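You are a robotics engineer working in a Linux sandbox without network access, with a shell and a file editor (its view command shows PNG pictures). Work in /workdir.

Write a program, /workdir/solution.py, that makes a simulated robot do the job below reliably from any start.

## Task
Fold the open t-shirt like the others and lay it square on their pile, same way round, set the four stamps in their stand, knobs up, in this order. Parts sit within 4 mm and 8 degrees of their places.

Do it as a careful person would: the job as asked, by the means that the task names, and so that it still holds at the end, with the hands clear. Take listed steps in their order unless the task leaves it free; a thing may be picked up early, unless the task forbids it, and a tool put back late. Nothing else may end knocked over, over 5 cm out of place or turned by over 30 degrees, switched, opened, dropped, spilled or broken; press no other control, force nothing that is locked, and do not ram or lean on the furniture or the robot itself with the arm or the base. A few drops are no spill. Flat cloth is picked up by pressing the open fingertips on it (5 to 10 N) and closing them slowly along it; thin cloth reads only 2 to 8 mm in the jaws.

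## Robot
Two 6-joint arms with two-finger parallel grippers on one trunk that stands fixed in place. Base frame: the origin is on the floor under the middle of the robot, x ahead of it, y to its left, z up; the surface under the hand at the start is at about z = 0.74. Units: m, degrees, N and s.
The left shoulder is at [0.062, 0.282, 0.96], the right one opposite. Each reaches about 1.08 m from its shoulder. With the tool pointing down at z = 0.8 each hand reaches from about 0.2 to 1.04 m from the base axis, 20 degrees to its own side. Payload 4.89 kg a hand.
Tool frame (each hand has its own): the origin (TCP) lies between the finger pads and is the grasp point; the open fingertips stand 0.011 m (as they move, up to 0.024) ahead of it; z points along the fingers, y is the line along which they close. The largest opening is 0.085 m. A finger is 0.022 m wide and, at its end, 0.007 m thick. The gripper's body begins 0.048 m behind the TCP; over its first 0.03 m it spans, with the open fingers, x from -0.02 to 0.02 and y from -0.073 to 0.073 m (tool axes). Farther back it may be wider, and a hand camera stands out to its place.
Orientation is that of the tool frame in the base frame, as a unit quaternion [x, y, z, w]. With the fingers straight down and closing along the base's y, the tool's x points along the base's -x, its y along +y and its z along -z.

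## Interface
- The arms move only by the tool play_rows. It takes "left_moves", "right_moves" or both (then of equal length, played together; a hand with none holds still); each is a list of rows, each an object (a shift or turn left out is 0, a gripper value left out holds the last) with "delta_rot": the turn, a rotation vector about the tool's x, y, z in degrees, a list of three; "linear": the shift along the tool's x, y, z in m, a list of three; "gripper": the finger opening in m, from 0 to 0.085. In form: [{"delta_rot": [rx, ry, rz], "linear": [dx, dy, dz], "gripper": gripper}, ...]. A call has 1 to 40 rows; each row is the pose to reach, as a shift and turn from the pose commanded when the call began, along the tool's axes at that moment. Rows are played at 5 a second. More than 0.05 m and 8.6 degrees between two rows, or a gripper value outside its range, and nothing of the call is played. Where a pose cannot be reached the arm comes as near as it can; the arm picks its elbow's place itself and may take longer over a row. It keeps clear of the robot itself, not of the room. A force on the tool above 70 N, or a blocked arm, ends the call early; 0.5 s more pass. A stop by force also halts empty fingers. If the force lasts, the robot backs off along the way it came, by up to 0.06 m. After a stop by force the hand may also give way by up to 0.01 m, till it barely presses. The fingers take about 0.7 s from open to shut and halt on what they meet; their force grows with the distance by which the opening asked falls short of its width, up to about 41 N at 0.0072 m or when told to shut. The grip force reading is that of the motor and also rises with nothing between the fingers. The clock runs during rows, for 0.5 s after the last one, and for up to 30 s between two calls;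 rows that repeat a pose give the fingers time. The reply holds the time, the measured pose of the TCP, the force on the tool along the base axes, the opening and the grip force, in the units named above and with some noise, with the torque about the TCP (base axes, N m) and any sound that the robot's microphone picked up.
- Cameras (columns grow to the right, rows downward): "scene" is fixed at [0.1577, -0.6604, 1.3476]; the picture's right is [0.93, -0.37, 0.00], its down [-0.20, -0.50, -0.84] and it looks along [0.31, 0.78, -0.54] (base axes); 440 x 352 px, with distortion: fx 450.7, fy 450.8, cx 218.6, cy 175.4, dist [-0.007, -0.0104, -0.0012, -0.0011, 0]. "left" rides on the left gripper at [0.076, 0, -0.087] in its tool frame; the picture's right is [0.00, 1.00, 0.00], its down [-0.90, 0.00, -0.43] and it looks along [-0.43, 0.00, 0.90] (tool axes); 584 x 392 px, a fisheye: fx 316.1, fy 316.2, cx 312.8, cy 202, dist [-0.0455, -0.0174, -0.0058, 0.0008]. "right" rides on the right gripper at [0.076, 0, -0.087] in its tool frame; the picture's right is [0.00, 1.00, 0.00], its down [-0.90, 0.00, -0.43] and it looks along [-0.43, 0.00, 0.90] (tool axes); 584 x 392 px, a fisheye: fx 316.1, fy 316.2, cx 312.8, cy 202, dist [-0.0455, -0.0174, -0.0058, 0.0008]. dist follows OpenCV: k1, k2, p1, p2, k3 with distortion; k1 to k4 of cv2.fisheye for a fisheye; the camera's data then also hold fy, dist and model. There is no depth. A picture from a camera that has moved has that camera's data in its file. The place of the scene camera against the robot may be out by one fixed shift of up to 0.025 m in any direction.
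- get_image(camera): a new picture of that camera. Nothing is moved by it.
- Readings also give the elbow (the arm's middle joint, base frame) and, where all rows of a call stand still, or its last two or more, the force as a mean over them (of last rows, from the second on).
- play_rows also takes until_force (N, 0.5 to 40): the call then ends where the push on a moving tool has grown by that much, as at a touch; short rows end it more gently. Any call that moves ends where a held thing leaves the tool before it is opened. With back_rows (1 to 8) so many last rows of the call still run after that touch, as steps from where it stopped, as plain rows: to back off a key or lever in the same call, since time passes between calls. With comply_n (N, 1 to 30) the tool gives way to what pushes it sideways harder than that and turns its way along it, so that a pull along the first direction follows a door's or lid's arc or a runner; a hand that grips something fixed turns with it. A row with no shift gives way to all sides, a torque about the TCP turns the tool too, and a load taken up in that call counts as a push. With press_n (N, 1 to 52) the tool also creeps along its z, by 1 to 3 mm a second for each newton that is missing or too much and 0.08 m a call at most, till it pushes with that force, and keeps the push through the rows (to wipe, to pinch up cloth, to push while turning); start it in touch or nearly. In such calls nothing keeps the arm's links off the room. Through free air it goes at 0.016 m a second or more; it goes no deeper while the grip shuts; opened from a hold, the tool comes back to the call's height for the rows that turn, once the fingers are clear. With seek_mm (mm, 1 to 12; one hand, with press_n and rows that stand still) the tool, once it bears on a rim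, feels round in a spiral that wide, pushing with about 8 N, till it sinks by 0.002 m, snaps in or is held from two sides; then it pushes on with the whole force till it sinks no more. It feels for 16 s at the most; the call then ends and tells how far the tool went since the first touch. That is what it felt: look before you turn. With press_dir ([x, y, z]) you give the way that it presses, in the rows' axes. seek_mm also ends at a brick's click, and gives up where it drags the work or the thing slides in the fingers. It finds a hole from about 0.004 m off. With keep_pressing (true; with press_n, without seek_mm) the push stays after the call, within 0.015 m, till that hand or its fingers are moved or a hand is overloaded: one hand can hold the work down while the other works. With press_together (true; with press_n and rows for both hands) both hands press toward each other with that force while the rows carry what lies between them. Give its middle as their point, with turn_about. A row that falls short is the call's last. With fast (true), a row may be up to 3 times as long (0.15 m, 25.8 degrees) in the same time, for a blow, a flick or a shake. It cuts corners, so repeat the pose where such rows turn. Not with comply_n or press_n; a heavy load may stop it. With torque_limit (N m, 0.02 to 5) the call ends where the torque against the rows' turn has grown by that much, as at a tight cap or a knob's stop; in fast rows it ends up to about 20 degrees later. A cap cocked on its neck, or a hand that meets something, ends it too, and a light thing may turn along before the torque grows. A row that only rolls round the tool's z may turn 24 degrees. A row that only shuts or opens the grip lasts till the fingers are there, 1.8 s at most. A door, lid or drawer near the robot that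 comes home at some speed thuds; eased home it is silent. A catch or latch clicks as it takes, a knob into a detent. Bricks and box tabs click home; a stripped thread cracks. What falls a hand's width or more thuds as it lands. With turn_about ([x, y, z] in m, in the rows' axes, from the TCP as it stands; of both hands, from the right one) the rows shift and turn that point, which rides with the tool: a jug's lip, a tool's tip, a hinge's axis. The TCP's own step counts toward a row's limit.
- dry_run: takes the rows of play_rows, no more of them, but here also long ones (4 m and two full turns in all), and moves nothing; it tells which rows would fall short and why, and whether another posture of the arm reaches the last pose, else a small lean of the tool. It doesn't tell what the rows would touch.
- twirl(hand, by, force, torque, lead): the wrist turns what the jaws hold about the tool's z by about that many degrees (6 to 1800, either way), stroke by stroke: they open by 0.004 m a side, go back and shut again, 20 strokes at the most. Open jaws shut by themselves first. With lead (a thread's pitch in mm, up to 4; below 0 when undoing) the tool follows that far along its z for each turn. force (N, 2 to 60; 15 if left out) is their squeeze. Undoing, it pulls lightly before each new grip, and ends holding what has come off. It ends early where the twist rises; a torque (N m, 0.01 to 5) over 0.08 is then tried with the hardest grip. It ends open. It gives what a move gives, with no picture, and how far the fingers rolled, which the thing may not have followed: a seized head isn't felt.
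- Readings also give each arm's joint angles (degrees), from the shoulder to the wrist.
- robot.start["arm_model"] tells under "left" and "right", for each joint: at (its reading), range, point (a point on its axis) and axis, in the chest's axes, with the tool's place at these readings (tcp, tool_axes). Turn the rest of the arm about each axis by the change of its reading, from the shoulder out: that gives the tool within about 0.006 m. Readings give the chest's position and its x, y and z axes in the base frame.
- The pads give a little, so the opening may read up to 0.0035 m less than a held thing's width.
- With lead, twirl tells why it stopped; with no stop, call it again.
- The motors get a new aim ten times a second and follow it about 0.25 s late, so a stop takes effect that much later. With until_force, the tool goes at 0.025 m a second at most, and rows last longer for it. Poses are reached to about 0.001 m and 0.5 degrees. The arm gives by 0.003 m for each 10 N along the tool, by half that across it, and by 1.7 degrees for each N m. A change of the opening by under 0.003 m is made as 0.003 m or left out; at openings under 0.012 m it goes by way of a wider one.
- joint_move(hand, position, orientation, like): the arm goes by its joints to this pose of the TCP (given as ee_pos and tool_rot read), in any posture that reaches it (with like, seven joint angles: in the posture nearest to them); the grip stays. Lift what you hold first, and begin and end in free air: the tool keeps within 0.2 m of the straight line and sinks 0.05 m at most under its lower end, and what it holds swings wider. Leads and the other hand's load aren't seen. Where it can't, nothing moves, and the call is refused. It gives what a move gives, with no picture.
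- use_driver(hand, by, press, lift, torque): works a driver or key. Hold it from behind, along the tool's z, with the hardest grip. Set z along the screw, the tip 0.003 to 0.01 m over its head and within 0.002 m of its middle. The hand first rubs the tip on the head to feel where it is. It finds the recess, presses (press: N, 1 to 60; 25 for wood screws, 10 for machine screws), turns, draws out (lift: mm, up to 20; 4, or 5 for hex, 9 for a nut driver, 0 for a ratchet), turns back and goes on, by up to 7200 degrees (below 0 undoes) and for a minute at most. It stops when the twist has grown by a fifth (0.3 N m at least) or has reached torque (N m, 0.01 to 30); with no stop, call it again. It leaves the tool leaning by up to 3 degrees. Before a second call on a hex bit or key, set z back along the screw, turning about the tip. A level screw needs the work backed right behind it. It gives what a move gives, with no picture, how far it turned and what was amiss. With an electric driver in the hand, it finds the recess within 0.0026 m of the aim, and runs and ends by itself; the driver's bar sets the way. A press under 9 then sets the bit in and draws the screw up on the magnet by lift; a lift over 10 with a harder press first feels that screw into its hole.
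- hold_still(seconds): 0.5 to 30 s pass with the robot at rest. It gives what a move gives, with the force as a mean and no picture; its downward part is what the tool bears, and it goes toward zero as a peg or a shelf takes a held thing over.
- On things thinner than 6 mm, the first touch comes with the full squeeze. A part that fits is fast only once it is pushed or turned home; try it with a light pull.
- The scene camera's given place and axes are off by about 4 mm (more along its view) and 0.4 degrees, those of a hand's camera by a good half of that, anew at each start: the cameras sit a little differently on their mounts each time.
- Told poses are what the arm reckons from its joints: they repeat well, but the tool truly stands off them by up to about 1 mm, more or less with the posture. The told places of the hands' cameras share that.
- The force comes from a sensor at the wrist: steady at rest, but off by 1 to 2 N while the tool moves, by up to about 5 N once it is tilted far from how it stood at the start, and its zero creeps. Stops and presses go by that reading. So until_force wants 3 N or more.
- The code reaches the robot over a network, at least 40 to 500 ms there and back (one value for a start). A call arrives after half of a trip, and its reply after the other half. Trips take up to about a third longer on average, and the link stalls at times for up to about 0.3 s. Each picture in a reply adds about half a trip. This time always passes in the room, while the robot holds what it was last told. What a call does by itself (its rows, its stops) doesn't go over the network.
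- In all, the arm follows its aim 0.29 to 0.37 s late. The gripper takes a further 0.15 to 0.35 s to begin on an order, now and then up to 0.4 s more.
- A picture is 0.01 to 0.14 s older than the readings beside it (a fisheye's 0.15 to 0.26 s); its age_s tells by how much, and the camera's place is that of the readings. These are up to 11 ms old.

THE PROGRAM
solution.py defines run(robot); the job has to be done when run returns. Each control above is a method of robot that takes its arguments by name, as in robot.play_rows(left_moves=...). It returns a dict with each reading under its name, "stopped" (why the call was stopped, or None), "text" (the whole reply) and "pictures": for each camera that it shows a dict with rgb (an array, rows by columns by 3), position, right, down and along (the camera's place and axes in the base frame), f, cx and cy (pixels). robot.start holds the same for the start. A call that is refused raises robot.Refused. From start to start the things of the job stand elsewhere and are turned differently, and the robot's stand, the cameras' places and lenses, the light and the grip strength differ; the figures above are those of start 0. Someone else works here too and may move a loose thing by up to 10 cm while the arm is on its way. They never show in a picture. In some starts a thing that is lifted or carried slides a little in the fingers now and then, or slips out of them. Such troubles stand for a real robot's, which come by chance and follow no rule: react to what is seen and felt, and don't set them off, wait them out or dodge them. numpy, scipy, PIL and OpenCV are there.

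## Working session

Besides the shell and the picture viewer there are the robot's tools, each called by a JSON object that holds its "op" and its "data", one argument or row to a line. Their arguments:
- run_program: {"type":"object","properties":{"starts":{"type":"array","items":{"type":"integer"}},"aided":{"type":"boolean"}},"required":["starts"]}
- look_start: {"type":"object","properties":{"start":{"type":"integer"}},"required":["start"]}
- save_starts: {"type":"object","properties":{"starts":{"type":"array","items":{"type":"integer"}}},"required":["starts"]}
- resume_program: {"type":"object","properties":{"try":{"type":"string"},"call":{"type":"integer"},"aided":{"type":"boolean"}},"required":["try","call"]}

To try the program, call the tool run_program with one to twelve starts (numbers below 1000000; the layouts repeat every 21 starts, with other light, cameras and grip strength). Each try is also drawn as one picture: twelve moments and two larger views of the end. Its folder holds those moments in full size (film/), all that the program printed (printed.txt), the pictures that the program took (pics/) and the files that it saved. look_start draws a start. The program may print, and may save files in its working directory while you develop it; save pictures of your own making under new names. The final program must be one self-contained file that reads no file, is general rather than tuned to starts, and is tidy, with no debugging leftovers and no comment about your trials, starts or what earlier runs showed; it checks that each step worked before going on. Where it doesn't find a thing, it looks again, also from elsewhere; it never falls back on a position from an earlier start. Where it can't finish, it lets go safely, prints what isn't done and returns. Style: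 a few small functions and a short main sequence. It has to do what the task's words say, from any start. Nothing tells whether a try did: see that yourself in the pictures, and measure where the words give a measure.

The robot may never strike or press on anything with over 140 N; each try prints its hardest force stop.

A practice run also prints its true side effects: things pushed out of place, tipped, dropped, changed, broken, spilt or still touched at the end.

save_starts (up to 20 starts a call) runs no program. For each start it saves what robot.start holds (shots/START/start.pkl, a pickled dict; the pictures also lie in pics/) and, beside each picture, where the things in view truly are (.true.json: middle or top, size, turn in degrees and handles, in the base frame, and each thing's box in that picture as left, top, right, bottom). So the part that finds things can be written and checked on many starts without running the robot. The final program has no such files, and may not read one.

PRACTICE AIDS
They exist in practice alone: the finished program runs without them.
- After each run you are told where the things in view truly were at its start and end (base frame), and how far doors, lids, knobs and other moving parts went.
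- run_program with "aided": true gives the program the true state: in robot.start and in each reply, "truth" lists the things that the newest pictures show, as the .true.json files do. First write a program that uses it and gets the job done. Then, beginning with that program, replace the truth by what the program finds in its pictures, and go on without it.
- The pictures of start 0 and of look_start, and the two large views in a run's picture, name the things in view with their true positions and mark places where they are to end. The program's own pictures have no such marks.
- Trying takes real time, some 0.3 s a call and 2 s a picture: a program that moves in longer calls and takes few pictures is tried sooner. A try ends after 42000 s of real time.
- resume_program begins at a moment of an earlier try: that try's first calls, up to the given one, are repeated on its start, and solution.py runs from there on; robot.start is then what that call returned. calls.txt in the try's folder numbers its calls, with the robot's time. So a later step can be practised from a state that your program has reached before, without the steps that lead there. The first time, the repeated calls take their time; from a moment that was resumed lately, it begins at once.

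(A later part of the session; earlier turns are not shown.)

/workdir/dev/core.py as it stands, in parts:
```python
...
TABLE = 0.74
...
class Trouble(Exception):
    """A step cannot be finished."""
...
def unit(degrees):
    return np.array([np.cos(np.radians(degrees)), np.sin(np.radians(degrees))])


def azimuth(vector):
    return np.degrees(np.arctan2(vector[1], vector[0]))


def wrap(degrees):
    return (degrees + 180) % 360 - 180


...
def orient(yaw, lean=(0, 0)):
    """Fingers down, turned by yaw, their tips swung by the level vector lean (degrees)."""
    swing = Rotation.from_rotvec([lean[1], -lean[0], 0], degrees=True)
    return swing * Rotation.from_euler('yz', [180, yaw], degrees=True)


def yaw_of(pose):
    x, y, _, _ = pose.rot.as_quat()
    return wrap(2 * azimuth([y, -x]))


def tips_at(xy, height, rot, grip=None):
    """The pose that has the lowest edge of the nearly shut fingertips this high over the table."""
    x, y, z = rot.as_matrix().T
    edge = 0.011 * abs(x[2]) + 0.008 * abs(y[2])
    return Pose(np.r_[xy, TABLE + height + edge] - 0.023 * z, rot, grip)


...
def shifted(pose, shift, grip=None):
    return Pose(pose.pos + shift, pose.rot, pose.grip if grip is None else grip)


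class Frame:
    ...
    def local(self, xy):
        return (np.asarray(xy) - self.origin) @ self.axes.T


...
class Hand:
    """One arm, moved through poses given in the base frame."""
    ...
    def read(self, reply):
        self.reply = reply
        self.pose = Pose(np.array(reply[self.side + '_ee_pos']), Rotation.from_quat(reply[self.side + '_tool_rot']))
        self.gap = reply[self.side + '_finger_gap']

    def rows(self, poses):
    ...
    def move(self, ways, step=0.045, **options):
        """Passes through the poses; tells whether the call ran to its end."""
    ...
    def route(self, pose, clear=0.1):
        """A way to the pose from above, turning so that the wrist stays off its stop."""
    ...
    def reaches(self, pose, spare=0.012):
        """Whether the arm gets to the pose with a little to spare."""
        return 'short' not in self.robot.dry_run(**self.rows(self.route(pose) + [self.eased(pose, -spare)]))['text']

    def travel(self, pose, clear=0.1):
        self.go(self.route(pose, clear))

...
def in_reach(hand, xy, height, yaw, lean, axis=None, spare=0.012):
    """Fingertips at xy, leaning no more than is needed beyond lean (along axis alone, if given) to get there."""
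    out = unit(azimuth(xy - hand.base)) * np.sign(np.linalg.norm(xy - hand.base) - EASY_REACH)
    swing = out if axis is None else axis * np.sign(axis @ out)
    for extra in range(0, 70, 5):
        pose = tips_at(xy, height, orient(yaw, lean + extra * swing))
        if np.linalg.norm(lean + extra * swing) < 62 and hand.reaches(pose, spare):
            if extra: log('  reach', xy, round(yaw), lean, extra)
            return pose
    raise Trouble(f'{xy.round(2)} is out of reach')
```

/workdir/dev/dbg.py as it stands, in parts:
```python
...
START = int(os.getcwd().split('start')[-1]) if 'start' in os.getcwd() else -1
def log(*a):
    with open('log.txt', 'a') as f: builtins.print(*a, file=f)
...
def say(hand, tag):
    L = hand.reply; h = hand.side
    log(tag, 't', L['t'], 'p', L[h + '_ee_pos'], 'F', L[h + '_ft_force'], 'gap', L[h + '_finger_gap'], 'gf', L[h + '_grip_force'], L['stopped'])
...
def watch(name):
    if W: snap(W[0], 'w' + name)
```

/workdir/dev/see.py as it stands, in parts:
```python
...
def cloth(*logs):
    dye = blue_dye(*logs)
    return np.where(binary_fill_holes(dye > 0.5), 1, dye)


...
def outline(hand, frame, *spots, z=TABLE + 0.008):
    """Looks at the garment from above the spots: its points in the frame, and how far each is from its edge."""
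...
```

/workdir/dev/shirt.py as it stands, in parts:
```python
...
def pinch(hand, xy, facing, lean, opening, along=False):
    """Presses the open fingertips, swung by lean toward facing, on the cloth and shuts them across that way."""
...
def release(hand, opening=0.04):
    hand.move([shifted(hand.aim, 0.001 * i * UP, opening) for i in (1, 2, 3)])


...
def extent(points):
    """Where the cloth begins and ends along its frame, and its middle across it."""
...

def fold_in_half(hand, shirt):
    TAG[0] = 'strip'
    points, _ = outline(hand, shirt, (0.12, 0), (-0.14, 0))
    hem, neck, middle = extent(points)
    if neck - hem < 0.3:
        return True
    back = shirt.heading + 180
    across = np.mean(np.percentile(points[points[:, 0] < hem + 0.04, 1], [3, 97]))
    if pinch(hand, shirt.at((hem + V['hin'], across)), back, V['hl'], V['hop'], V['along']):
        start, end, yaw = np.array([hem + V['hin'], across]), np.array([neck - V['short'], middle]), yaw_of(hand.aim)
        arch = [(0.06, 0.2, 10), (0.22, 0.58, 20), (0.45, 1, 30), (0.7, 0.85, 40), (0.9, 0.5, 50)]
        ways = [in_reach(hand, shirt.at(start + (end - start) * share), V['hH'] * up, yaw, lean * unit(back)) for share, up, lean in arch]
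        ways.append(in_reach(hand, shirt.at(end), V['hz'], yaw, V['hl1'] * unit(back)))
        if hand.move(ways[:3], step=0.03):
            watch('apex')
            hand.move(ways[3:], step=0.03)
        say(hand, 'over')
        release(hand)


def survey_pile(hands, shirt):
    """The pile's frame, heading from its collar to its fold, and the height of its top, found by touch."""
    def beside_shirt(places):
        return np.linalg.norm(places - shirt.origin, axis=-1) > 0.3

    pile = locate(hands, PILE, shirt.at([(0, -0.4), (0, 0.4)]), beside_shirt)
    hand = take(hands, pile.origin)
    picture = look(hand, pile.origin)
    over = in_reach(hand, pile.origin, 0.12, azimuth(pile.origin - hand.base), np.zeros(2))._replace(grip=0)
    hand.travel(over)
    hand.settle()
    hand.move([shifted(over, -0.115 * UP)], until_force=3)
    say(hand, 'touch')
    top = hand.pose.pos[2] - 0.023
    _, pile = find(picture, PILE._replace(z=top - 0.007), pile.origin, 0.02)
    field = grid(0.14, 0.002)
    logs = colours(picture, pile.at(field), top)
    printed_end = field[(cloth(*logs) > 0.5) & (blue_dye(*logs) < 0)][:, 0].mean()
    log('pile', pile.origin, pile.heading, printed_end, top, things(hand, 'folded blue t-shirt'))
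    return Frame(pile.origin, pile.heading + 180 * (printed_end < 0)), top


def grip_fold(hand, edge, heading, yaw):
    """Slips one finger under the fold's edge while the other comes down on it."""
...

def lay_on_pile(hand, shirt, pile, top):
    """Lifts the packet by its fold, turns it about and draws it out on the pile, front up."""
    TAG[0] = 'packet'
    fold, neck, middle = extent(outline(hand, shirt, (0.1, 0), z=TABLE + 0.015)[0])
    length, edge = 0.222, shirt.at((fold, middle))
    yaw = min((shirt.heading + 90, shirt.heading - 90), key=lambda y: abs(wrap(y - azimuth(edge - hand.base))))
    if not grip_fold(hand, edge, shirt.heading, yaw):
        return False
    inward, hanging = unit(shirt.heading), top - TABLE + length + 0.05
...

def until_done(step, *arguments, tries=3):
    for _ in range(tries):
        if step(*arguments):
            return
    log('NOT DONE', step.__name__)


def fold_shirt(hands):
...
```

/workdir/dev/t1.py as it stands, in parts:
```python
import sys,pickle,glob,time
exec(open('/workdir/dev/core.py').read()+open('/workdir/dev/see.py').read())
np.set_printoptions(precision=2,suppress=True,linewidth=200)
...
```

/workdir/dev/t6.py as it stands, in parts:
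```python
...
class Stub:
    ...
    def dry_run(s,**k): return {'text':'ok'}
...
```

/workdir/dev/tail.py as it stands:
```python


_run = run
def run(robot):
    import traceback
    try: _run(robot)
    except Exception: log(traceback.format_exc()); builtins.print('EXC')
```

View /workdir/out/m1.png

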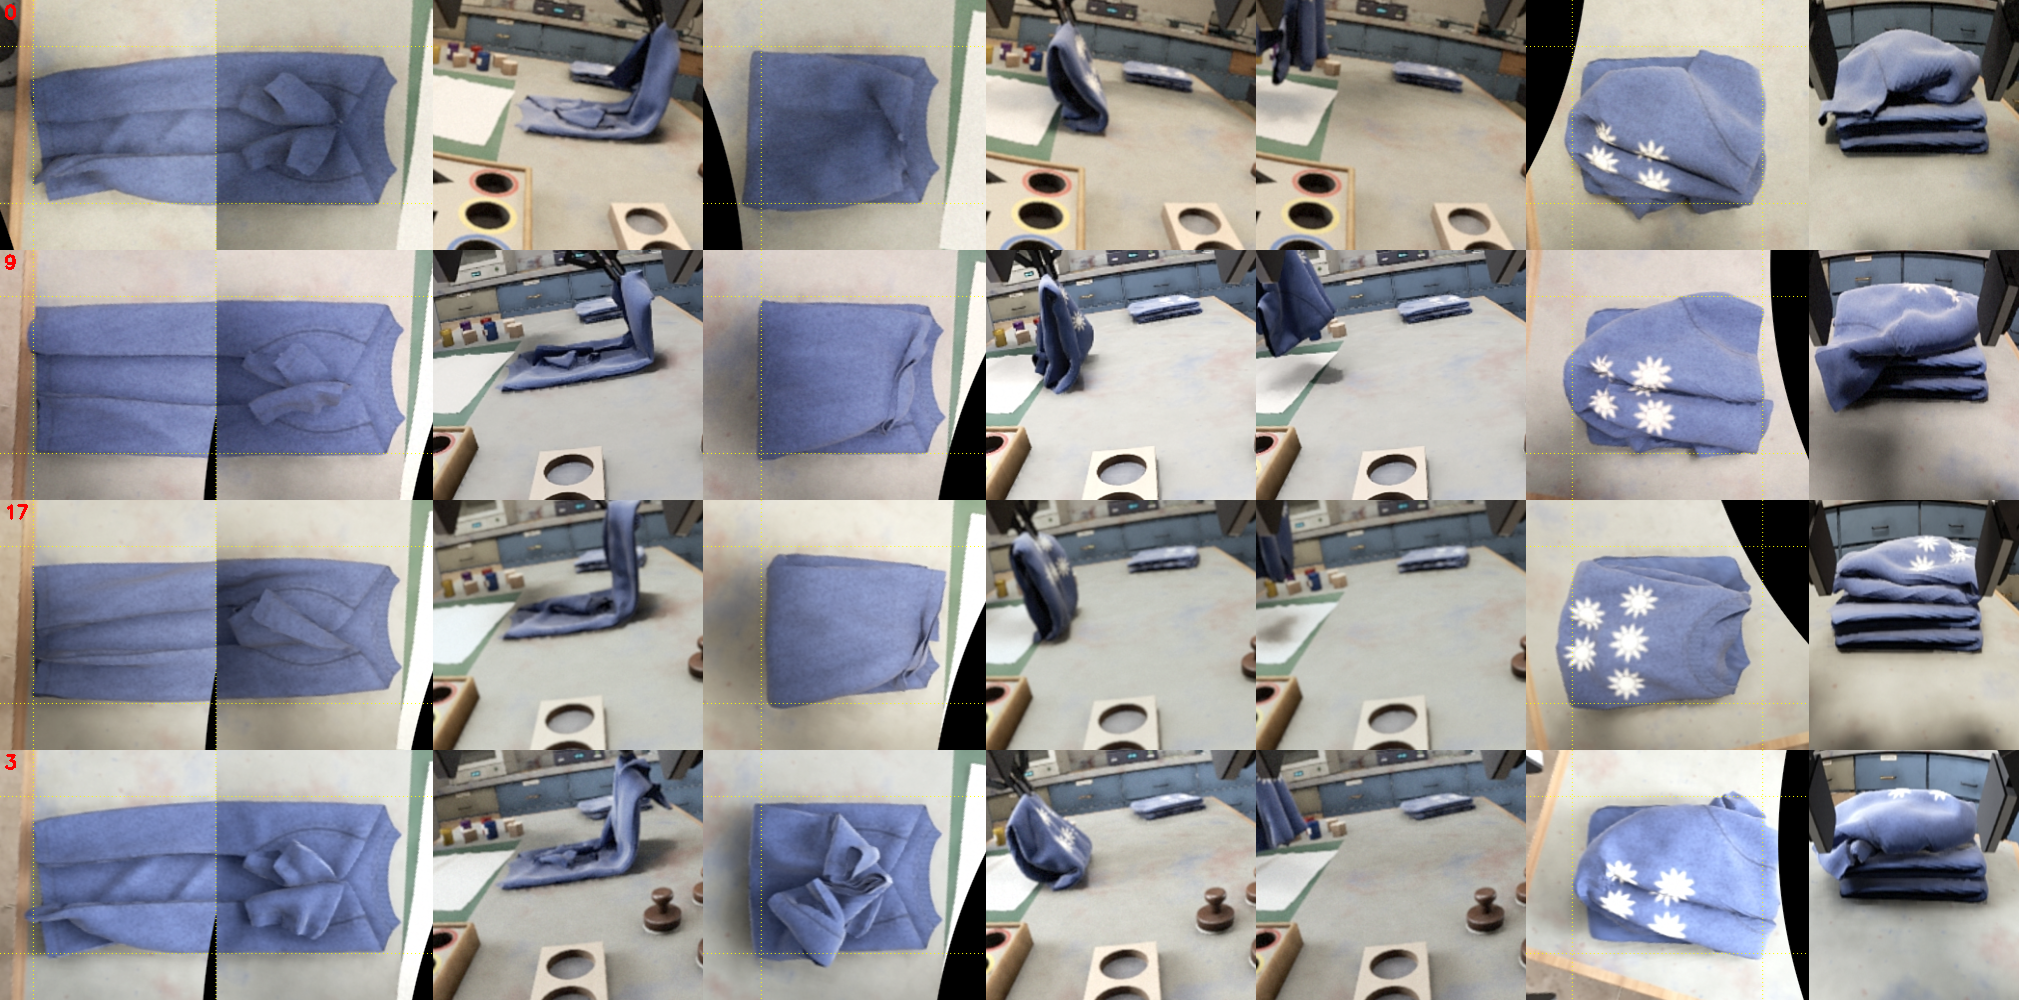

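```bash
cd /workdir; cut -c1-260 runs/016_start11/log.txt | tail -32; for s in 0 9 17 4; do echo; grep -E "^(extent|END)" runs/016_start$s/log.txt | cut -c1-700; done; tail -5 runs/016_start11/calls.txt | cut -c1-300; cat dev/g1.py; grep -n "side\|mode\|variant" dev/e4.py | head -20
```

```text
over t 72.8 p [0.3031, -0.2773, 0.7941] F [0.8, 1.9, 1.1] gap 0.0031 gf 20.7 None
hem out 0.064
cuff [ 0.114 -0.248]
pinch t 96.3 p [0.6024, -0.4794, 0.769] F [-2.2, 0.7, 5.4] gap 0.0031 gf 20.2 None
over t 100.3 p [0.6222, -0.2146, 0.8114] F [-0.6, -0.7, 0.1] gap 0.0031 gf 20.1 None
cuff [ 0.002 -0.114]
hem out 0.186
corner [-0.124 -0.166]
  reach [ 0.3819 -0.4253] 228 [10.037  11.1472] 5
pinch t 125.0 p [0.3808, -0.4284, 0.7679] F [-1.0, -0.3, 8.8] gap 0.0024 gf 20.9 None
Traceback (most recent call last):
  File "solution.py", line 609, in run
    try: _run(robot)
         ~~~~^^^^^^^
  File "solution.py", line 603, in run
    fold_shirt(hands)
    ~~~~~~~~~~^^^^^^^
  File "solution.py", line 556, in fold_shirt
    until_done(step, hand, shirt, side)
    ~~~~~~~~~~^^^^^^^^^^^^^^^^^^^^^^^^^
  File "solution.py", line 544, in until_done
    if step(*arguments):
       ~~~~^^^^^^^^^^^^
  File "solution.py", line 436, in fold_hem_corner
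    turn_over(hand, shirt.at((V['cu'] - 0.22, V['cv'] * side)), 45 * unit(shirt.heading + 90 * side), V['cH'], 0.03)
    ~~~~~~~~~^^^^^^^^^^^^^^^^^^^^^^^^^^^^^^^^^^^^^^^^^^^^^^^^^^^^^^^^^^^^^^^^^^^^^^^^^^^^^^^^^^^^^^^^^^^^^^^^^^^^^^^
  File "solution.py", line 405, in turn_over
    end = in_reach(hand, xy, height, yaw_of(start), lean)
  File "solution.py", line 200, in in_reach
    raise Trouble(f'{xy.round(2)} is out of reach')
<run_path>.Trouble: [ 0.3  -0.26] is out of reach


extent -0.22 0.214 -0.005 [(-0.2, -0.088, 0.06), (-0.1, -0.082, 0.072), (-0.01, -0.092, 0.084), (0.08, -0.092, 0.086), (0.17, -0.094, 0.082)] [{'centre': [0.502, -0.257, 0.749], 'corners': [[0.3, -0.351, 0.753], [0.697, -0.333, 0.743], [0.691, -0.16, 0.747], [0.269, -0.211, 0.745]], 'top_z': 0.781, 'own_corners': [[0.285, -0.329, 0.776], [0.282, -0.256, 0.747], [0.586, -0.189, 0.755], [0.619, -0.297, 0.757]], 'neck': [0.699, -0.241, 0.742]}]
extent -0.016 0.214 -0.006 [(0.01, -0.102, 0.088), (0.05, -0.104, 0.086), (0.09, -0.1, 0.084), (0.13, -0.094, 0.084), (0.17, -0.094, 0.084)] [{'centre': [0.58, -0.253, 0.754], 'corners': [[0.484, -0.345, 0.769], [0.697, -0.332, 0.743], [0.689, -0.159, 0.746], [0.485, -0.164, 0.753]], 'top_z': 0.782, 'own_corners': [[0.632, -0.268, 0.756], [0.658, -0.239, 0.748], [0.585, -0.187, 0.749], [0.621, -0.295, 0.754]], 'neck': [0.697, -0.24, 0.742]}]
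extent -0.016 0.212 -0.006 [(0.01, -0.1, 0.086), (0.05, -0.102, 0.084), (0.09, -0.098, 0.084), (0.13, -0.09, 0.084), (0.17, -0.092, 0.082)] [{'centre': [0.58, -0.253, 0.754], 'corners': [[0.484, -0.345, 0.769], [0.697, -0.332, 0.743], [0.689, -0.159, 0.746], [0.485, -0.164, 0.753]], 'top_z': 0.782, 'own_corners': [[0.632, -0.268, 0.756], [0.658, -0.239, 0.748], [0.585, -0.187, 0.749], [0.621, -0.295, 0.754]], 'neck': [0.697, -0.24, 0.742]}]
END [{'centre': [0.475, -0.639, 0.8], 'corners': [[0.573, -0.726, 0.758], [0.594, -0.565, 0.773], [0.39, -0.561, 0.806], [0.417, -0.73, 0.788]], 'top_z': 0.841, 'own_corners': [[0.482, -0.617, 0.794], [0.52, -0.664, 0.783], [0.58, -0.712, 0.757], [0.595, -0.586, 0.762]], 'neck': [0.561, -0.641, 0.792]}] [{'centre': [0.465, -0.621, 0.771], 'yaw': -98.0, 'tilt': 0}, {'centre': [0.464, -0.624, 0.75], 'yaw': -100.0, 'tilt': 0}]

extent -0.216 0.224 -0.004 [(-0.19, -0.092, 0.082), (-0.1, -0.094, 0.086), (-0.0, -0.098, 0.088), (0.09, -0.094, 0.088), (0.18, -0.094, 0.086)] [{'centre': [0.745, 0.255, 0.748], 'corners': [[0.967, 0.354, 0.744], [0.547, 0.331, 0.743], [0.555, 0.157, 0.746], [0.98, 0.18, 0.744]], 'top_z': 0.787, 'own_corners': [[0.966, 0.285, 0.762], [0.976, 0.235, 0.759], [0.654, 0.211, 0.76], [0.611, 0.276, 0.766]], 'neck': [0.546, 0.239, 0.742]}]
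extent -0.004 0.222 -0.004 [(0.02, -0.098, 0.09), (0.06, -0.094, 0.088), (0.1, -0.094, 0.088), (0.14, -0.094, 0.086), (0.18, -0.094, 0.086)] [{'centre': [0.664, 0.25, 0.756], 'corners': [[0.753, 0.347, 0.755], [0.549, 0.331, 0.743], [0.559, 0.157, 0.746], [0.755, 0.164, 0.759]], 'top_z': 0.795, 'own_corners': [[0.612, 0.239, 0.771], [0.554, 0.217, 0.745], [0.654, 0.211, 0.756], [0.607, 0.274, 0.76]], 'neck': [0.55, 0.238, 0.742]}]
extent -0.004 0.218 -0.004 [(0.02, -0.098, 0.086), (0.06, -0.092, 0.086), (0.1, -0.092, 0.086), (0.14, -0.092, 0.084), (0.18, -0.092, 0.084)] [{'centre': [0.664, 0.25, 0.756], 'corners': [[0.753, 0.347, 0.755], [0.549, 0.331, 0.743], [0.559, 0.157, 0.746], [0.755, 0.164, 0.759]], 'top_z': 0.795, 'own_corners': [[0.612, 0.239, 0.771], [0.554, 0.217, 0.745], [0.654, 0.211, 0.756], [0.607, 0.274, 0.76]], 'neck': [0.55, 0.238, 0.742]}]
END [{'centre': [0.766, 0.656, 0.8], 'corners': [[0.857, 0.72, 0.805], [0.645, 0.715, 0.757], [0.698, 0.536, 0.75], [0.879, 0.629, 0.801]], 'top_z': 0.835, 'own_corners': [[0.705, 0.622, 0.787], [0.726, 0.681, 0.783], [0.642, 0.705, 0.761], [0.695, 0.543, 0.748]], 'neck': [0.691, 0.63, 0.783]}] [{'centre': [0.776, 0.655, 0.771], 'yaw': 98.0, 'tilt': 0}, {'centre': [0.776, 0.647, 0.75], 'yaw': 95.0, 'tilt': 0}]

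extent -0.218 0.22 -0.006 [(-0.19, -0.086, 0.072), (-0.1, -0.09, 0.074), (-0.01, -0.088, 0.074), (0.09, -0.084, 0.078), (0.18, -0.078, 0.074)] [{'centre': [0.751, 0.252, 0.749], 'corners': [[0.97, 0.345, 0.749], [0.544, 0.317, 0.748], [0.551, 0.167, 0.749], [0.979, 0.189, 0.753]], 'top_z': 0.783, 'own_corners': [[0.967, 0.292, 0.772], [0.968, 0.265, 0.759], [0.689, 0.214, 0.757], [0.699, 0.244, 0.782]], 'neck': [0.547, 0.237, 0.742]}]
extent 0.006 0.222 -0.004 [(0.03, -0.098, 0.084), (0.07, -0.092, 0.084), (0.11, -0.082, 0.082), (0.14, -0.08, 0.078), (0.18, -0.076, 0.074)] [{'centre': [0.66, 0.248, 0.756], 'corners': [[0.737, 0.343, 0.769], [0.55, 0.318, 0.747], [0.537, 0.174, 0.76], [0.739, 0.163, 0.757]], 'top_z': 0.788, 'own_corners': [[0.577, 0.254, 0.744], [0.537, 0.248, 0.743], [0.683, 0.213, 0.75], [0.683, 0.233, 0.765]], 'neck': [0.553, 0.238, 0.742]}]
extent 0.006 0.22 -0.004 [(0.03, -0.098, 0.084), (0.07, -0.09, 0.082), (0.11, -0.082, 0.08), (0.14, -0.08, 0.076), (0.18, -0.076, 0.072)] [{'centre': [0.66, 0.248, 0.756], 'corners': [[0.737, 0.343, 0.769], [0.55, 0.318, 0.747], [0.537, 0.174, 0.76], [0.739, 0.163, 0.757]], 'top_z': 0.788, 'own_corners': [[0.577, 0.254, 0.744], [0.537, 0.248, 0.743], [0.683, 0.213, 0.75], [0.683, 0.233, 0.765]], 'neck': [0.553, 0.238, 0.742]}]
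END [{'centre': [0.81, 0.657, 0.801], 'corners': [[0.716, 0.748, 0.787], [0.666, 0.636, 0.794], [0.857, 0.549, 0.796], [0.904, 0.72, 0.792]], 'top_z': 0.829, 'own_corners': [[0.666, 0.636, 0.794], [0.727, 0.68, 0.783], [0.85, 0.691, 0.802], [0.836, 0.702, 0.793]], 'neck': [0.706, 0.691, 0.797]}] [{'centre': [0.776, 0.65, 0.771], 'yaw': 77.0, 'tilt': 0}, {'centre': [0.778, 0.648, 0.75], 'yaw': 74.0, 'tilt': 0}]

extent -0.23 0.204 0.001 [(-0.21, -0.064, 0.034), (-0.11, -0.058, 0.058), (-0.02, -0.072, 0.078), (0.07, -0.078, 0.082), (0.16, -0.088, 0.082)] [{'centre': [0.755, 0.101, 0.75], 'corners': [[0.97, 0.176, 0.753], [0.569, 0.18, 0.75], [0.574, 0.005, 0.751], [0.987, 0.084, 0.752]], 'top_z': 0.786, 'own_corners': [[0.969, 0.076, 0.782], [0.96, 0.127, 0.753], [0.63, 0.061, 0.753], [0.624, 0.15, 0.761]], 'neck': [0.564, 0.092, 0.742]}]
extent -0.014 0.206 0.0 [(0.01, -0.074, 0.088), (0.05, -0.078, 0.08), (0.09, -0.082, 0.082), (0.13, -0.086, 0.082), (0.17, -0.09, 0.082)] [{'centre': [0.674, 0.091, 0.756], 'corners': [[0.749, 0.169, 0.752], [0.568, 0.182, 0.748], [0.574, 0.005, 0.75], [0.782, 0.02, 0.759]], 'top_z': 0.808, 'own_corners': [[0.552, 0.032, 0.748], [0.715, 0.087, 0.791], [0.626, 0.061, 0.753], [0.62, 0.151, 0.757]], 'neck': [0.564, 0.092, 0.742]}]
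extent -0.014 0.206 0.001 [(0.01, -0.072, 0.086), (0.05, -0.076, 0.08), (0.09, -0.08, 0.08), (0.13, -0.084, 0.08), (0.17, -0.088, 0.082)] [{'centre': [0.674, 0.091, 0.756], 'corners': [[0.749, 0.169, 0.752], [0.568, 0.182, 0.748], [0.574, 0.005, 0.75], [0.782, 0.02, 0.759]], 'top_z': 0.808, 'own_corners': [[0.552, 0.032, 0.748], [0.715, 0.087, 0.791], [0.626, 0.061, 0.753], [0.62, 0.151, 0.757]], 'neck': [0.564, 0.092, 0.742]}]
END [{'centre': [0.792, 0.511, 0.801], 'corners': [[0.839, 0.622, 0.798], [0.666, 0.535, 0.787], [0.714, 0.386, 0.783], [0.9, 0.469, 0.794]], 'top_z': 0.832, 'own_corners': [[0.7, 0.516, 0.786], [0.706, 0.551, 0.798], [0.737, 0.509, 0.811], [0.763, 0.438, 0.786]], 'neck': [0.692, 0.461, 0.783]}] [{'centre': [0.771, 0.498, 0.771], 'yaw': 106.0, 'tilt': 0}, {'centre': [0.772, 0.49, 0.75], 'yaw': 104.0, 'tilt': 0}]
76 125.6 s dry_run
77 125.9 s dry_run
78 126.2 s dry_run
79 126.5 s dry_run
80 126.8 s dry_run
def run(robot):
    hands = [Hand(robot, 'left'), Hand(robot, 'right')]
    shirt = locate(hands, SHIRT, [glimpse(hands[0].robot, SHIRT)])
    pile, top = survey_pile(hands, shirt)
    hand = take(hands, pile.origin)
    for side in (1, -1):
        for uv, f, l, along in (((.093, .23 * side), -60 * side, 25, 0), ((-.2, .14 * side), -45 * side, 15, 0), ((-.198, 0), 180, 0, 1)):
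            look(hand, shirt.at(uv)); facing = shirt.heading + f; xy = shirt.at(uv)
            yaw = facing + 180 * (abs(wrap(facing + 180 - azimuth(xy - hand.base))) < 135)
            if along: yaw = min((facing + 90, facing - 90), key=lambda y: abs(wrap(y - azimuth(xy - hand.base))))
            pose = in_reach(hand, xy, 0.005, yaw, l * unit(facing), unit(facing), .004 if along else .012)
            hand.travel(shifted(pose, .02 * UP)); say(hand, 'at')
    place_watcher(hands, hand, shirt); watch('t')
```

```bash
cd /workdir; cp dev/shirt.py dev/shirt_016.py; python3 - <<'E'
import re
c=open('dev/core.py').read()
old=c[c.index("    for extra in range(0, 70, 5):"):c.index("    raise Trouble(f'{xy.round(2)} is out of reach')")]
new='''    tilts = [lean * share + extra * swing for extra in range(0, 70, 5) for share in ((1, 0.5) if axis is None and extra > 10 else (1,))]
    for tilt in tilts:
        pose = tips_at(xy, height, orient(yaw, tilt))
        if np.linalg.norm(tilt) < max(62, np.linalg.norm(lean) + 1) and hand.reaches(pose, spare):
            if np.linalg.norm(tilt - lean) > 0: log('  reach', xy, round(yaw), lean, tilt)
            return pose
    log('DRY', hand.robot.dry_run(**hand.rows(hand.route(tips_at(xy, height, orient(yaw, lean)))))['text'])
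'''
c=c.replace(old,new); open('dev/core.py','w').write(c)
s=open('dev/shirt.py').read()
old=s[s.index("def fold_in_half"):s.index("def survey_pile")]
new='''def fold_in_half(hand, shirt):
    TAG[0] = 'strip'
    points, _ = outline(hand, shirt, (0.12, 0), (-0.14, 0))
    hem, neck, middle = extent(points)
    if neck - hem < 0.3:
        return True
    back = shirt.heading + 180
    across = np.mean(np.percentile(points[points[:, 0] < hem + 0.04, 1], [3, 97]))
    start, end = np.array([hem + V['hin'], across]), np.array([neck - V['short'], middle])
    if V['collar']:
        back = shirt.heading
        notch = points[abs(points[:, 1] - middle) < 0.01, 0].max()
        start, end = np.array([notch - V['hin'], middle]), np.array([hem + V['short'], across])
    if pinch(hand, shirt.at(start), back, V['hl'], V['hop'], V['along']):
        yaw = yaw_of(hand.aim)
        arch = [(0.06, 0.2, 10), (0.22, 0.58, 20), (0.45, 1, 30), (0.7, 0.85, 40), (0.9, 0.5, 50)]
        ways = [in_reach(hand, shirt.at(start + (end - start) * share), V['hH'] * up, yaw, lean * unit(back)) for share, up, lean in arch]
        ways.append(in_reach(hand, shirt.at(end), V['hz'], yaw, V['hl1'] * unit(back)))
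        if hand.move(ways[:3], step=0.03):
            watch('apex')
            hand.move(ways[3:], step=0.03)
        say(hand, 'over')
        release(hand)
        return True


'''
s=s.replace(old,new)
old=s[s.index("def lay_on_pile"):s.index("def until_done")]
new='''def slip_out(hand, way):
    """Opens the upper finger alone and draws the lower one out from under the cloth."""
    y = hand.aim.rot.apply([0, 1, 0])
    y = y * np.sign(y[2])
    opened = [shifted(hand.aim, 0.5 * gap * y, gap) for gap in (0.012, 0.024, 0.036, 0.036)]
    hand.move(opened + [shifted(opened[-1], np.r_[0.05 * way, 0.004])], step=0.02)


def lay_on_pile(hand, shirt, pile, top):
    """Lifts the packet by one edge and draws it out on the pile, front up."""
    TAG[0] = 'packet'
    points = outline(hand, shirt, (-0.1 if V['collar'] else 0.1, 0), z=TABLE + 0.015)[0]
    begin, end, middle = extent(points)
    centre_line = points[abs(points[:, 1] - middle) < 0.01, 0]
    toward = np.sign(shirt.local(pile.origin)[1])
    collar_way = pile.heading + 180
    if V['grip'] == 'high':      # the +u edge
        edge, inward, length = (centre_line.max(), middle), shirt.heading + 180, 0.21
        out, last = (pile.heading, 0.11) if V['collar'] else (collar_way, 0.1)
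    elif V['grip'] == 'low':
        edge, inward, length = (centre_line.min(), middle), shirt.heading, 0.21
        out, last = (collar_way, 0.1) if V['collar'] else (pile.heading, 0.11)
    else:
        u = (begin + end) / 2 - 0.005
        edge = (u, -toward * (-toward * points[abs(points[:, 0] - u) < 0.01, 1]).max())
        inward, length, out, last = shirt.heading + 90 * toward, 0.175, collar_way + 90 * toward, 0.09
    flip = not V['collar']
    edge = shirt.at(edge)
    yaw = min((inward + 90, inward - 90), key=lambda y: abs(wrap(y - azimuth(edge - hand.base))))
    if not grip_fold(hand, edge, inward, yaw):
        return False
    new_yaw = yaw + out - inward + (0 if flip else 180)
    inward, out = unit(inward), unit(out)
    length, last, held = length - V['adv'], last - V['adv'], edge + V['adv'] * inward
    rise, lean = top - TABLE, V['carry']

    def arc(degrees):
        a = np.radians(degrees)
        return length * (1 - np.cos(a)) * V['slack'], length * np.sin(a) * (1 if degrees == 90 else V['low'])

    def at(xy, height, yaw, lean):
        return in_reach(hand, xy, height, yaw, lean, unit(yaw + 90))
    ways = [at(held + arc(a)[0] * inward, 0.01 + arc(a)[1], yaw, (V['tilt'] * (1 - a / 90) if flip else V['tilt'] + (lean - V['tilt']) * a / 90) * inward) for a in (20, 45, 70, 90)]
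    hand.move(ways[:3], step=0.025); watch('roll')
    here = held + arc(90)[0] * inward
    ways = ways[3:]
    if flip and V['page']:
        ways += [at(here + length * np.cos(np.radians(a)) * inward, 0.01 + length * np.sin(np.radians(a)), yaw, -lean * k * inward) for a, k in ((70, .4), (50, .8), (V['page'], 1))]
        here = here + length * np.cos(np.radians(V['page'])) * inward
    hanging = V['hang'] or rise + length + 0.04
    ways.append(at(here, hanging, yaw, (-lean if flip else lean) * inward))
    hand.move(ways, step=0.025); watch('up'); say(hand, 'up')
    foot = last - length - V['drag']
    if V['hang']:
        draw = [(-0.15, hanging - rise, lean), (-0.05, hanging - rise, lean), (0.02, 0.06, lean)]
    else:
        draw = [(foot, length + 0.04, lean), (foot, length - 0.005, lean)] + [(foot + arc(90)[0] - arc(a)[0] + V['drag'] * (1 - a / 90) + (1 - V['slack']) * length * (1 - a / 90), arc(a)[1], max(lean, 50 * (1 - a / 110))) for a in (70, 45, 20)]
    draw.append((last, V['ez'], max(lean, 50)))
    ways = [at(pile.origin + s * out, rise + up, new_yaw, -k * out) for s, up, k in draw]
    hand.travel(ways[0]); say(hand, 'hang'); watch('hang')
    hand.move(ways[1:], step=0.025)
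    say(hand, 'laid'); watch('laid')
    slip_out(hand, out)
    return True


'''
s=s.replace(old,new); open('dev/shirt.py','w').write(s)
E
cat > dev/v2.py <<'E'


SH = [('s', 1), ('h', 1), ('s', -1), ('h', -1)]
V = dict(order=SH, du=.015, back=.038, H=.1, cd=.017, cf=45, cl=15, cu=.02, cv=.045, cH=.05, along=True,
         hin=.022, hl=0, hop=.03, short=.035, hl1=50, hH=.16, hz=.04, tilt=35, gop=.06, adv=.03, ez=.012,
         collar=False, grip='high', carry=0, slack=1, low=1, page=0, hang=0, drag=.015)
V.update({3: {}, 0: dict(adv=.045, gop=.075, tilt=40), 9: dict(page=40, carry=60), 14: dict(slack=.8, low=.85, adv=.02, gop=.05), 11: dict(page=40, carry=60, adv=.045, gop=.075, tilt=40),
          17: dict(grip='side', adv=.04, gop=.07, tilt=40), 1: dict(grip='side', page=35, carry=60, adv=.04, gop=.07, tilt=40), 5: dict(grip='side', page=35, carry=60, hang=.11, adv=.04, gop=.07, tilt=40),
          2: dict(collar=True, grip='high', carry=60, hin=.022, short=.025, adv=.04, gop=.07, tilt=40),
          4: dict(collar=True, grip='low', carry=60, hin=.05, short=.05, adv=.04, gop=.07, tilt=40),
          8: dict(collar=True, grip='high', carry=65, hin=.05, hop=.04, short=.05, adv=.04, gop=.07, tilt=40),
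          6: dict(grip='low', page=35, carry=60, adv=.04, gop=.07, tilt=40, short=.05)}[START])
def run(robot):
    hands = [Hand(robot, 'left'), Hand(robot, 'right')]
    fold_shirt(hands)
E
cat dev/t6.py; dev/mk.sh core.py see.py shirt.py dbg.py v2.py tail.py
```

```text
# offline smoke test of the shirt code against a stub robot that replays one picture
import pickle,os,sys,json
os.makedirs('/tmp/x_start3',exist_ok=True); os.chdir('/tmp/x_start3'); open('log.txt','w')
exec(open('/workdir/solution.py').read())
class Stub:
    def __init__(s):
        s.start=pickle.load(open('/workdir/shots/3/start.pkl','rb')); s.r=dict(s.start); s.r['stopped']=None; s.r['t']=0
    def play_rows(s,**k):
        for h in ('left','right'):
            if h+'_moves' in k:
                row=k[h+'_moves'][-1]; R=Rotation.from_quat(s.r[h+'_tool_rot'])
                s.r[h+'_ee_pos']=list(np.array(s.r[h+'_ee_pos'])+R.apply(row['linear'])); s.r[h+'_tool_rot']=list((R*Rotation.from_rotvec(row['delta_rot'],degrees=True)).as_quat()); s.r[h+'_finger_gap']=.004
        return dict(s.r)
    def dry_run(s,**k): return {'text':'ok'}
    def get_image(s,camera):
        if s.r[camera+'_ee_pos'][1]>.52: c=pickle.load(open('/workdir/runs/007_start17/snap01_pile.pkl','rb'))[0]
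        else: c=s.start['pictures']['left']
        return {'pictures':{camera:c}}
run(Stub()); print(open('log.txt').read()[-2500:])
```

```bash
cd /workdir; sed -i "s#os.makedirs('/tmp/x_start3',exist_ok=True); os.chdir('/tmp/x_start3')#D='/tmp/x_start'+(sys.argv+['3'])[1]; os.makedirs(D,exist_ok=True); os.chdir(D)#" dev/t6.py; for s in 3 5 4; do python3 dev/t6.py $s | grep -vE "^(extent|cuff|hem|corner|pinch)" | tail -9 | cut -c1-200; done
```

```text
over t 0 p [np.float64(0.9502219524398454), np.float64(0.28966435284642755), np.float64(0.7957634559672906)] F [0.0, 0.0, 0.0] gap 0.004 gf 0.1 None
NOT DONE fold_hem_corner
over t 0 p [np.float64(0.5416172879019598), np.float64(0.24047568160539629), np.float64(0.8009124705677424)] F [0.0, 0.0, 0.0] gap 0.004 gf 0.1 None
fold grip t 0 p [np.float64(0.551651770917579), np.float64(0.24200293892249622), np.float64(0.7643212548200861)] F [0.0, 0.0, 0.0] gap 0.004 gf 0.1 None
up t 0 p [np.float64(0.7479008099484956), np.float64(0.2522879152445374), np.float64(0.988)] F [0.0, 0.0, 0.0] gap 0.004 gf 0.1 None
hang t 0 p [np.float64(0.7472144930807542), np.float64(0.5387484159708716), np.float64(0.988)] F [0.0, 0.0, 0.0] gap 0.004 gf 0.1 None
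laid t 0 p [np.float64(0.7877841151031025), np.float64(0.7474610278723424), np.float64(0.7779124705677423)] F [0.0, 0.0, 0.0] gap 0.004 gf 0.1 None
END [] []

over t 0 p [np.float64(0.9502219524398454), np.float64(0.28966435284642755), np.float64(0.7957634559672906)] F [0.0, 0.0, 0.0] gap 0.004 gf 0.1 None
NOT DONE fold_hem_corner
over t 0 p [np.float64(0.5416172879019598), np.float64(0.24047568160539629), np.float64(0.8009124705677424)] F [0.0, 0.0, 0.0] gap 0.004 gf 0.1 None
fold grip t 0 p [np.float64(0.7506216146777442), np.float64(0.1621572230865365), np.float64(0.7635540642784555)] F [0.0, 0.0, 0.0] gap 0.004 gf 0.1 None
up t 0 p [np.float64(0.7357763282312726), np.float64(0.4454221629401406), np.float64(0.8684282032302754)] F [0.0, 0.0, 0.0] gap 0.004 gf 0.1 None
hang t 0 p [np.float64(0.6433741637776267), np.float64(0.6862725181511777), np.float64(0.8684282032302754)] F [0.0, 0.0, 0.0] gap 0.004 gf 0.1 None
laid t 0 p [np.float64(0.8396996004671595), np.float64(0.6481107190758687), np.float64(0.7754282032302753)] F [0.0, 0.0, 0.0] gap 0.004 gf 0.1 None
END [] []

over t 0 p [np.float64(0.9502219524398454), np.float64(0.28966435284642755), np.float64(0.7957634559672906)] F [0.0, 0.0, 0.0] gap 0.004 gf 0.1 None
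NOT DONE fold_hem_corner
over t 0 p [np.float64(0.9329514319839709), np.float64(0.2679942414763495), np.float64(0.8009124705677422)] F [0.0, 0.0, 0.0] gap 0.004 gf 0.1 None
fold grip t 0 p [np.float64(0.9357925245999592), np.float64(0.2621349027551034), np.float64(0.7635540642784555)] F [0.0, 0.0, 0.0] gap 0.004 gf 0.1 None
up t 0 p [np.float64(0.7677920965080345), np.float64(0.2533303734002054), np.float64(0.9734282032302755)] F [0.0, 0.0, 0.0] gap 0.004 gf 0.1 None
hang t 0 p [np.float64(0.7510151381378878), np.float64(0.5583010397628256), np.float64(0.9734282032302755)] F [0.0, 0.0, 0.0] gap 0.004 gf 0.1 None
laid t 0 p [np.float64(0.7863148022825484), np.float64(0.7399020687006436), np.float64(0.7754282032302754)] F [0.0, 0.0, 0.0] gap 0.004 gf 0.1 None
END [] []
```

```bash
cd /workdir; grep -E "^pile|SHIRT|sighting|confirm" /tmp/x_start3/log.txt | cut -c1-150; for s in 3 0 17 4; do grep -E "^pile" runs/016_start$s/log.txt | cut -c1-250; done
```

```text
  sighting the open t-shirt [0.751  0.2505] 0.81 [0.752  0.2505] 183.0
SHIRT [0.752  0.2505] 183.0
  sighting the pile [0.7311 0.65  ] 0.69 [0.7776 0.6515] 168.0
pile [0.7711 0.6615] 79.0 -0.03531496062992127 0.745 []
pile [0.7896 0.685 ] 18.0 0.04567596899224806 0.7821 [{'centre': [0.791, 0.684, 0.771], 'yaw': 107.0, 'tilt': 0}, {'centre': [0.793, 0.676, 0.75], 'yaw': 104.0, 'tilt': 0}]
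pile [ 0.4629 -0.624 ] 171.0 0.047856050955414016 0.7817999999999999 [{'centre': [0.465, -0.621, 0.771], 'yaw': -98.0, 'tilt': 0}, {'centre': [0.464, -0.624, 0.75], 'yaw': -100.0, 'tilt': 0}]
pile [0.7846 0.6546] 166.5 -0.041595578673602085 0.7821 [{'centre': [0.776, 0.65, 0.771], 'yaw': 77.0, 'tilt': 0}, {'centre': [0.778, 0.648, 0.75], 'yaw': 74.0, 'tilt': 0}]
pile [0.7726 0.4965] 18.0 0.046259541984732824 0.7814 [{'centre': [0.771, 0.498, 0.771], 'yaw': 106.0, 'tilt': 0}, {'centre': [0.772, 0.49, 0.75], 'yaw': 104.0, 'tilt': 0}]
```

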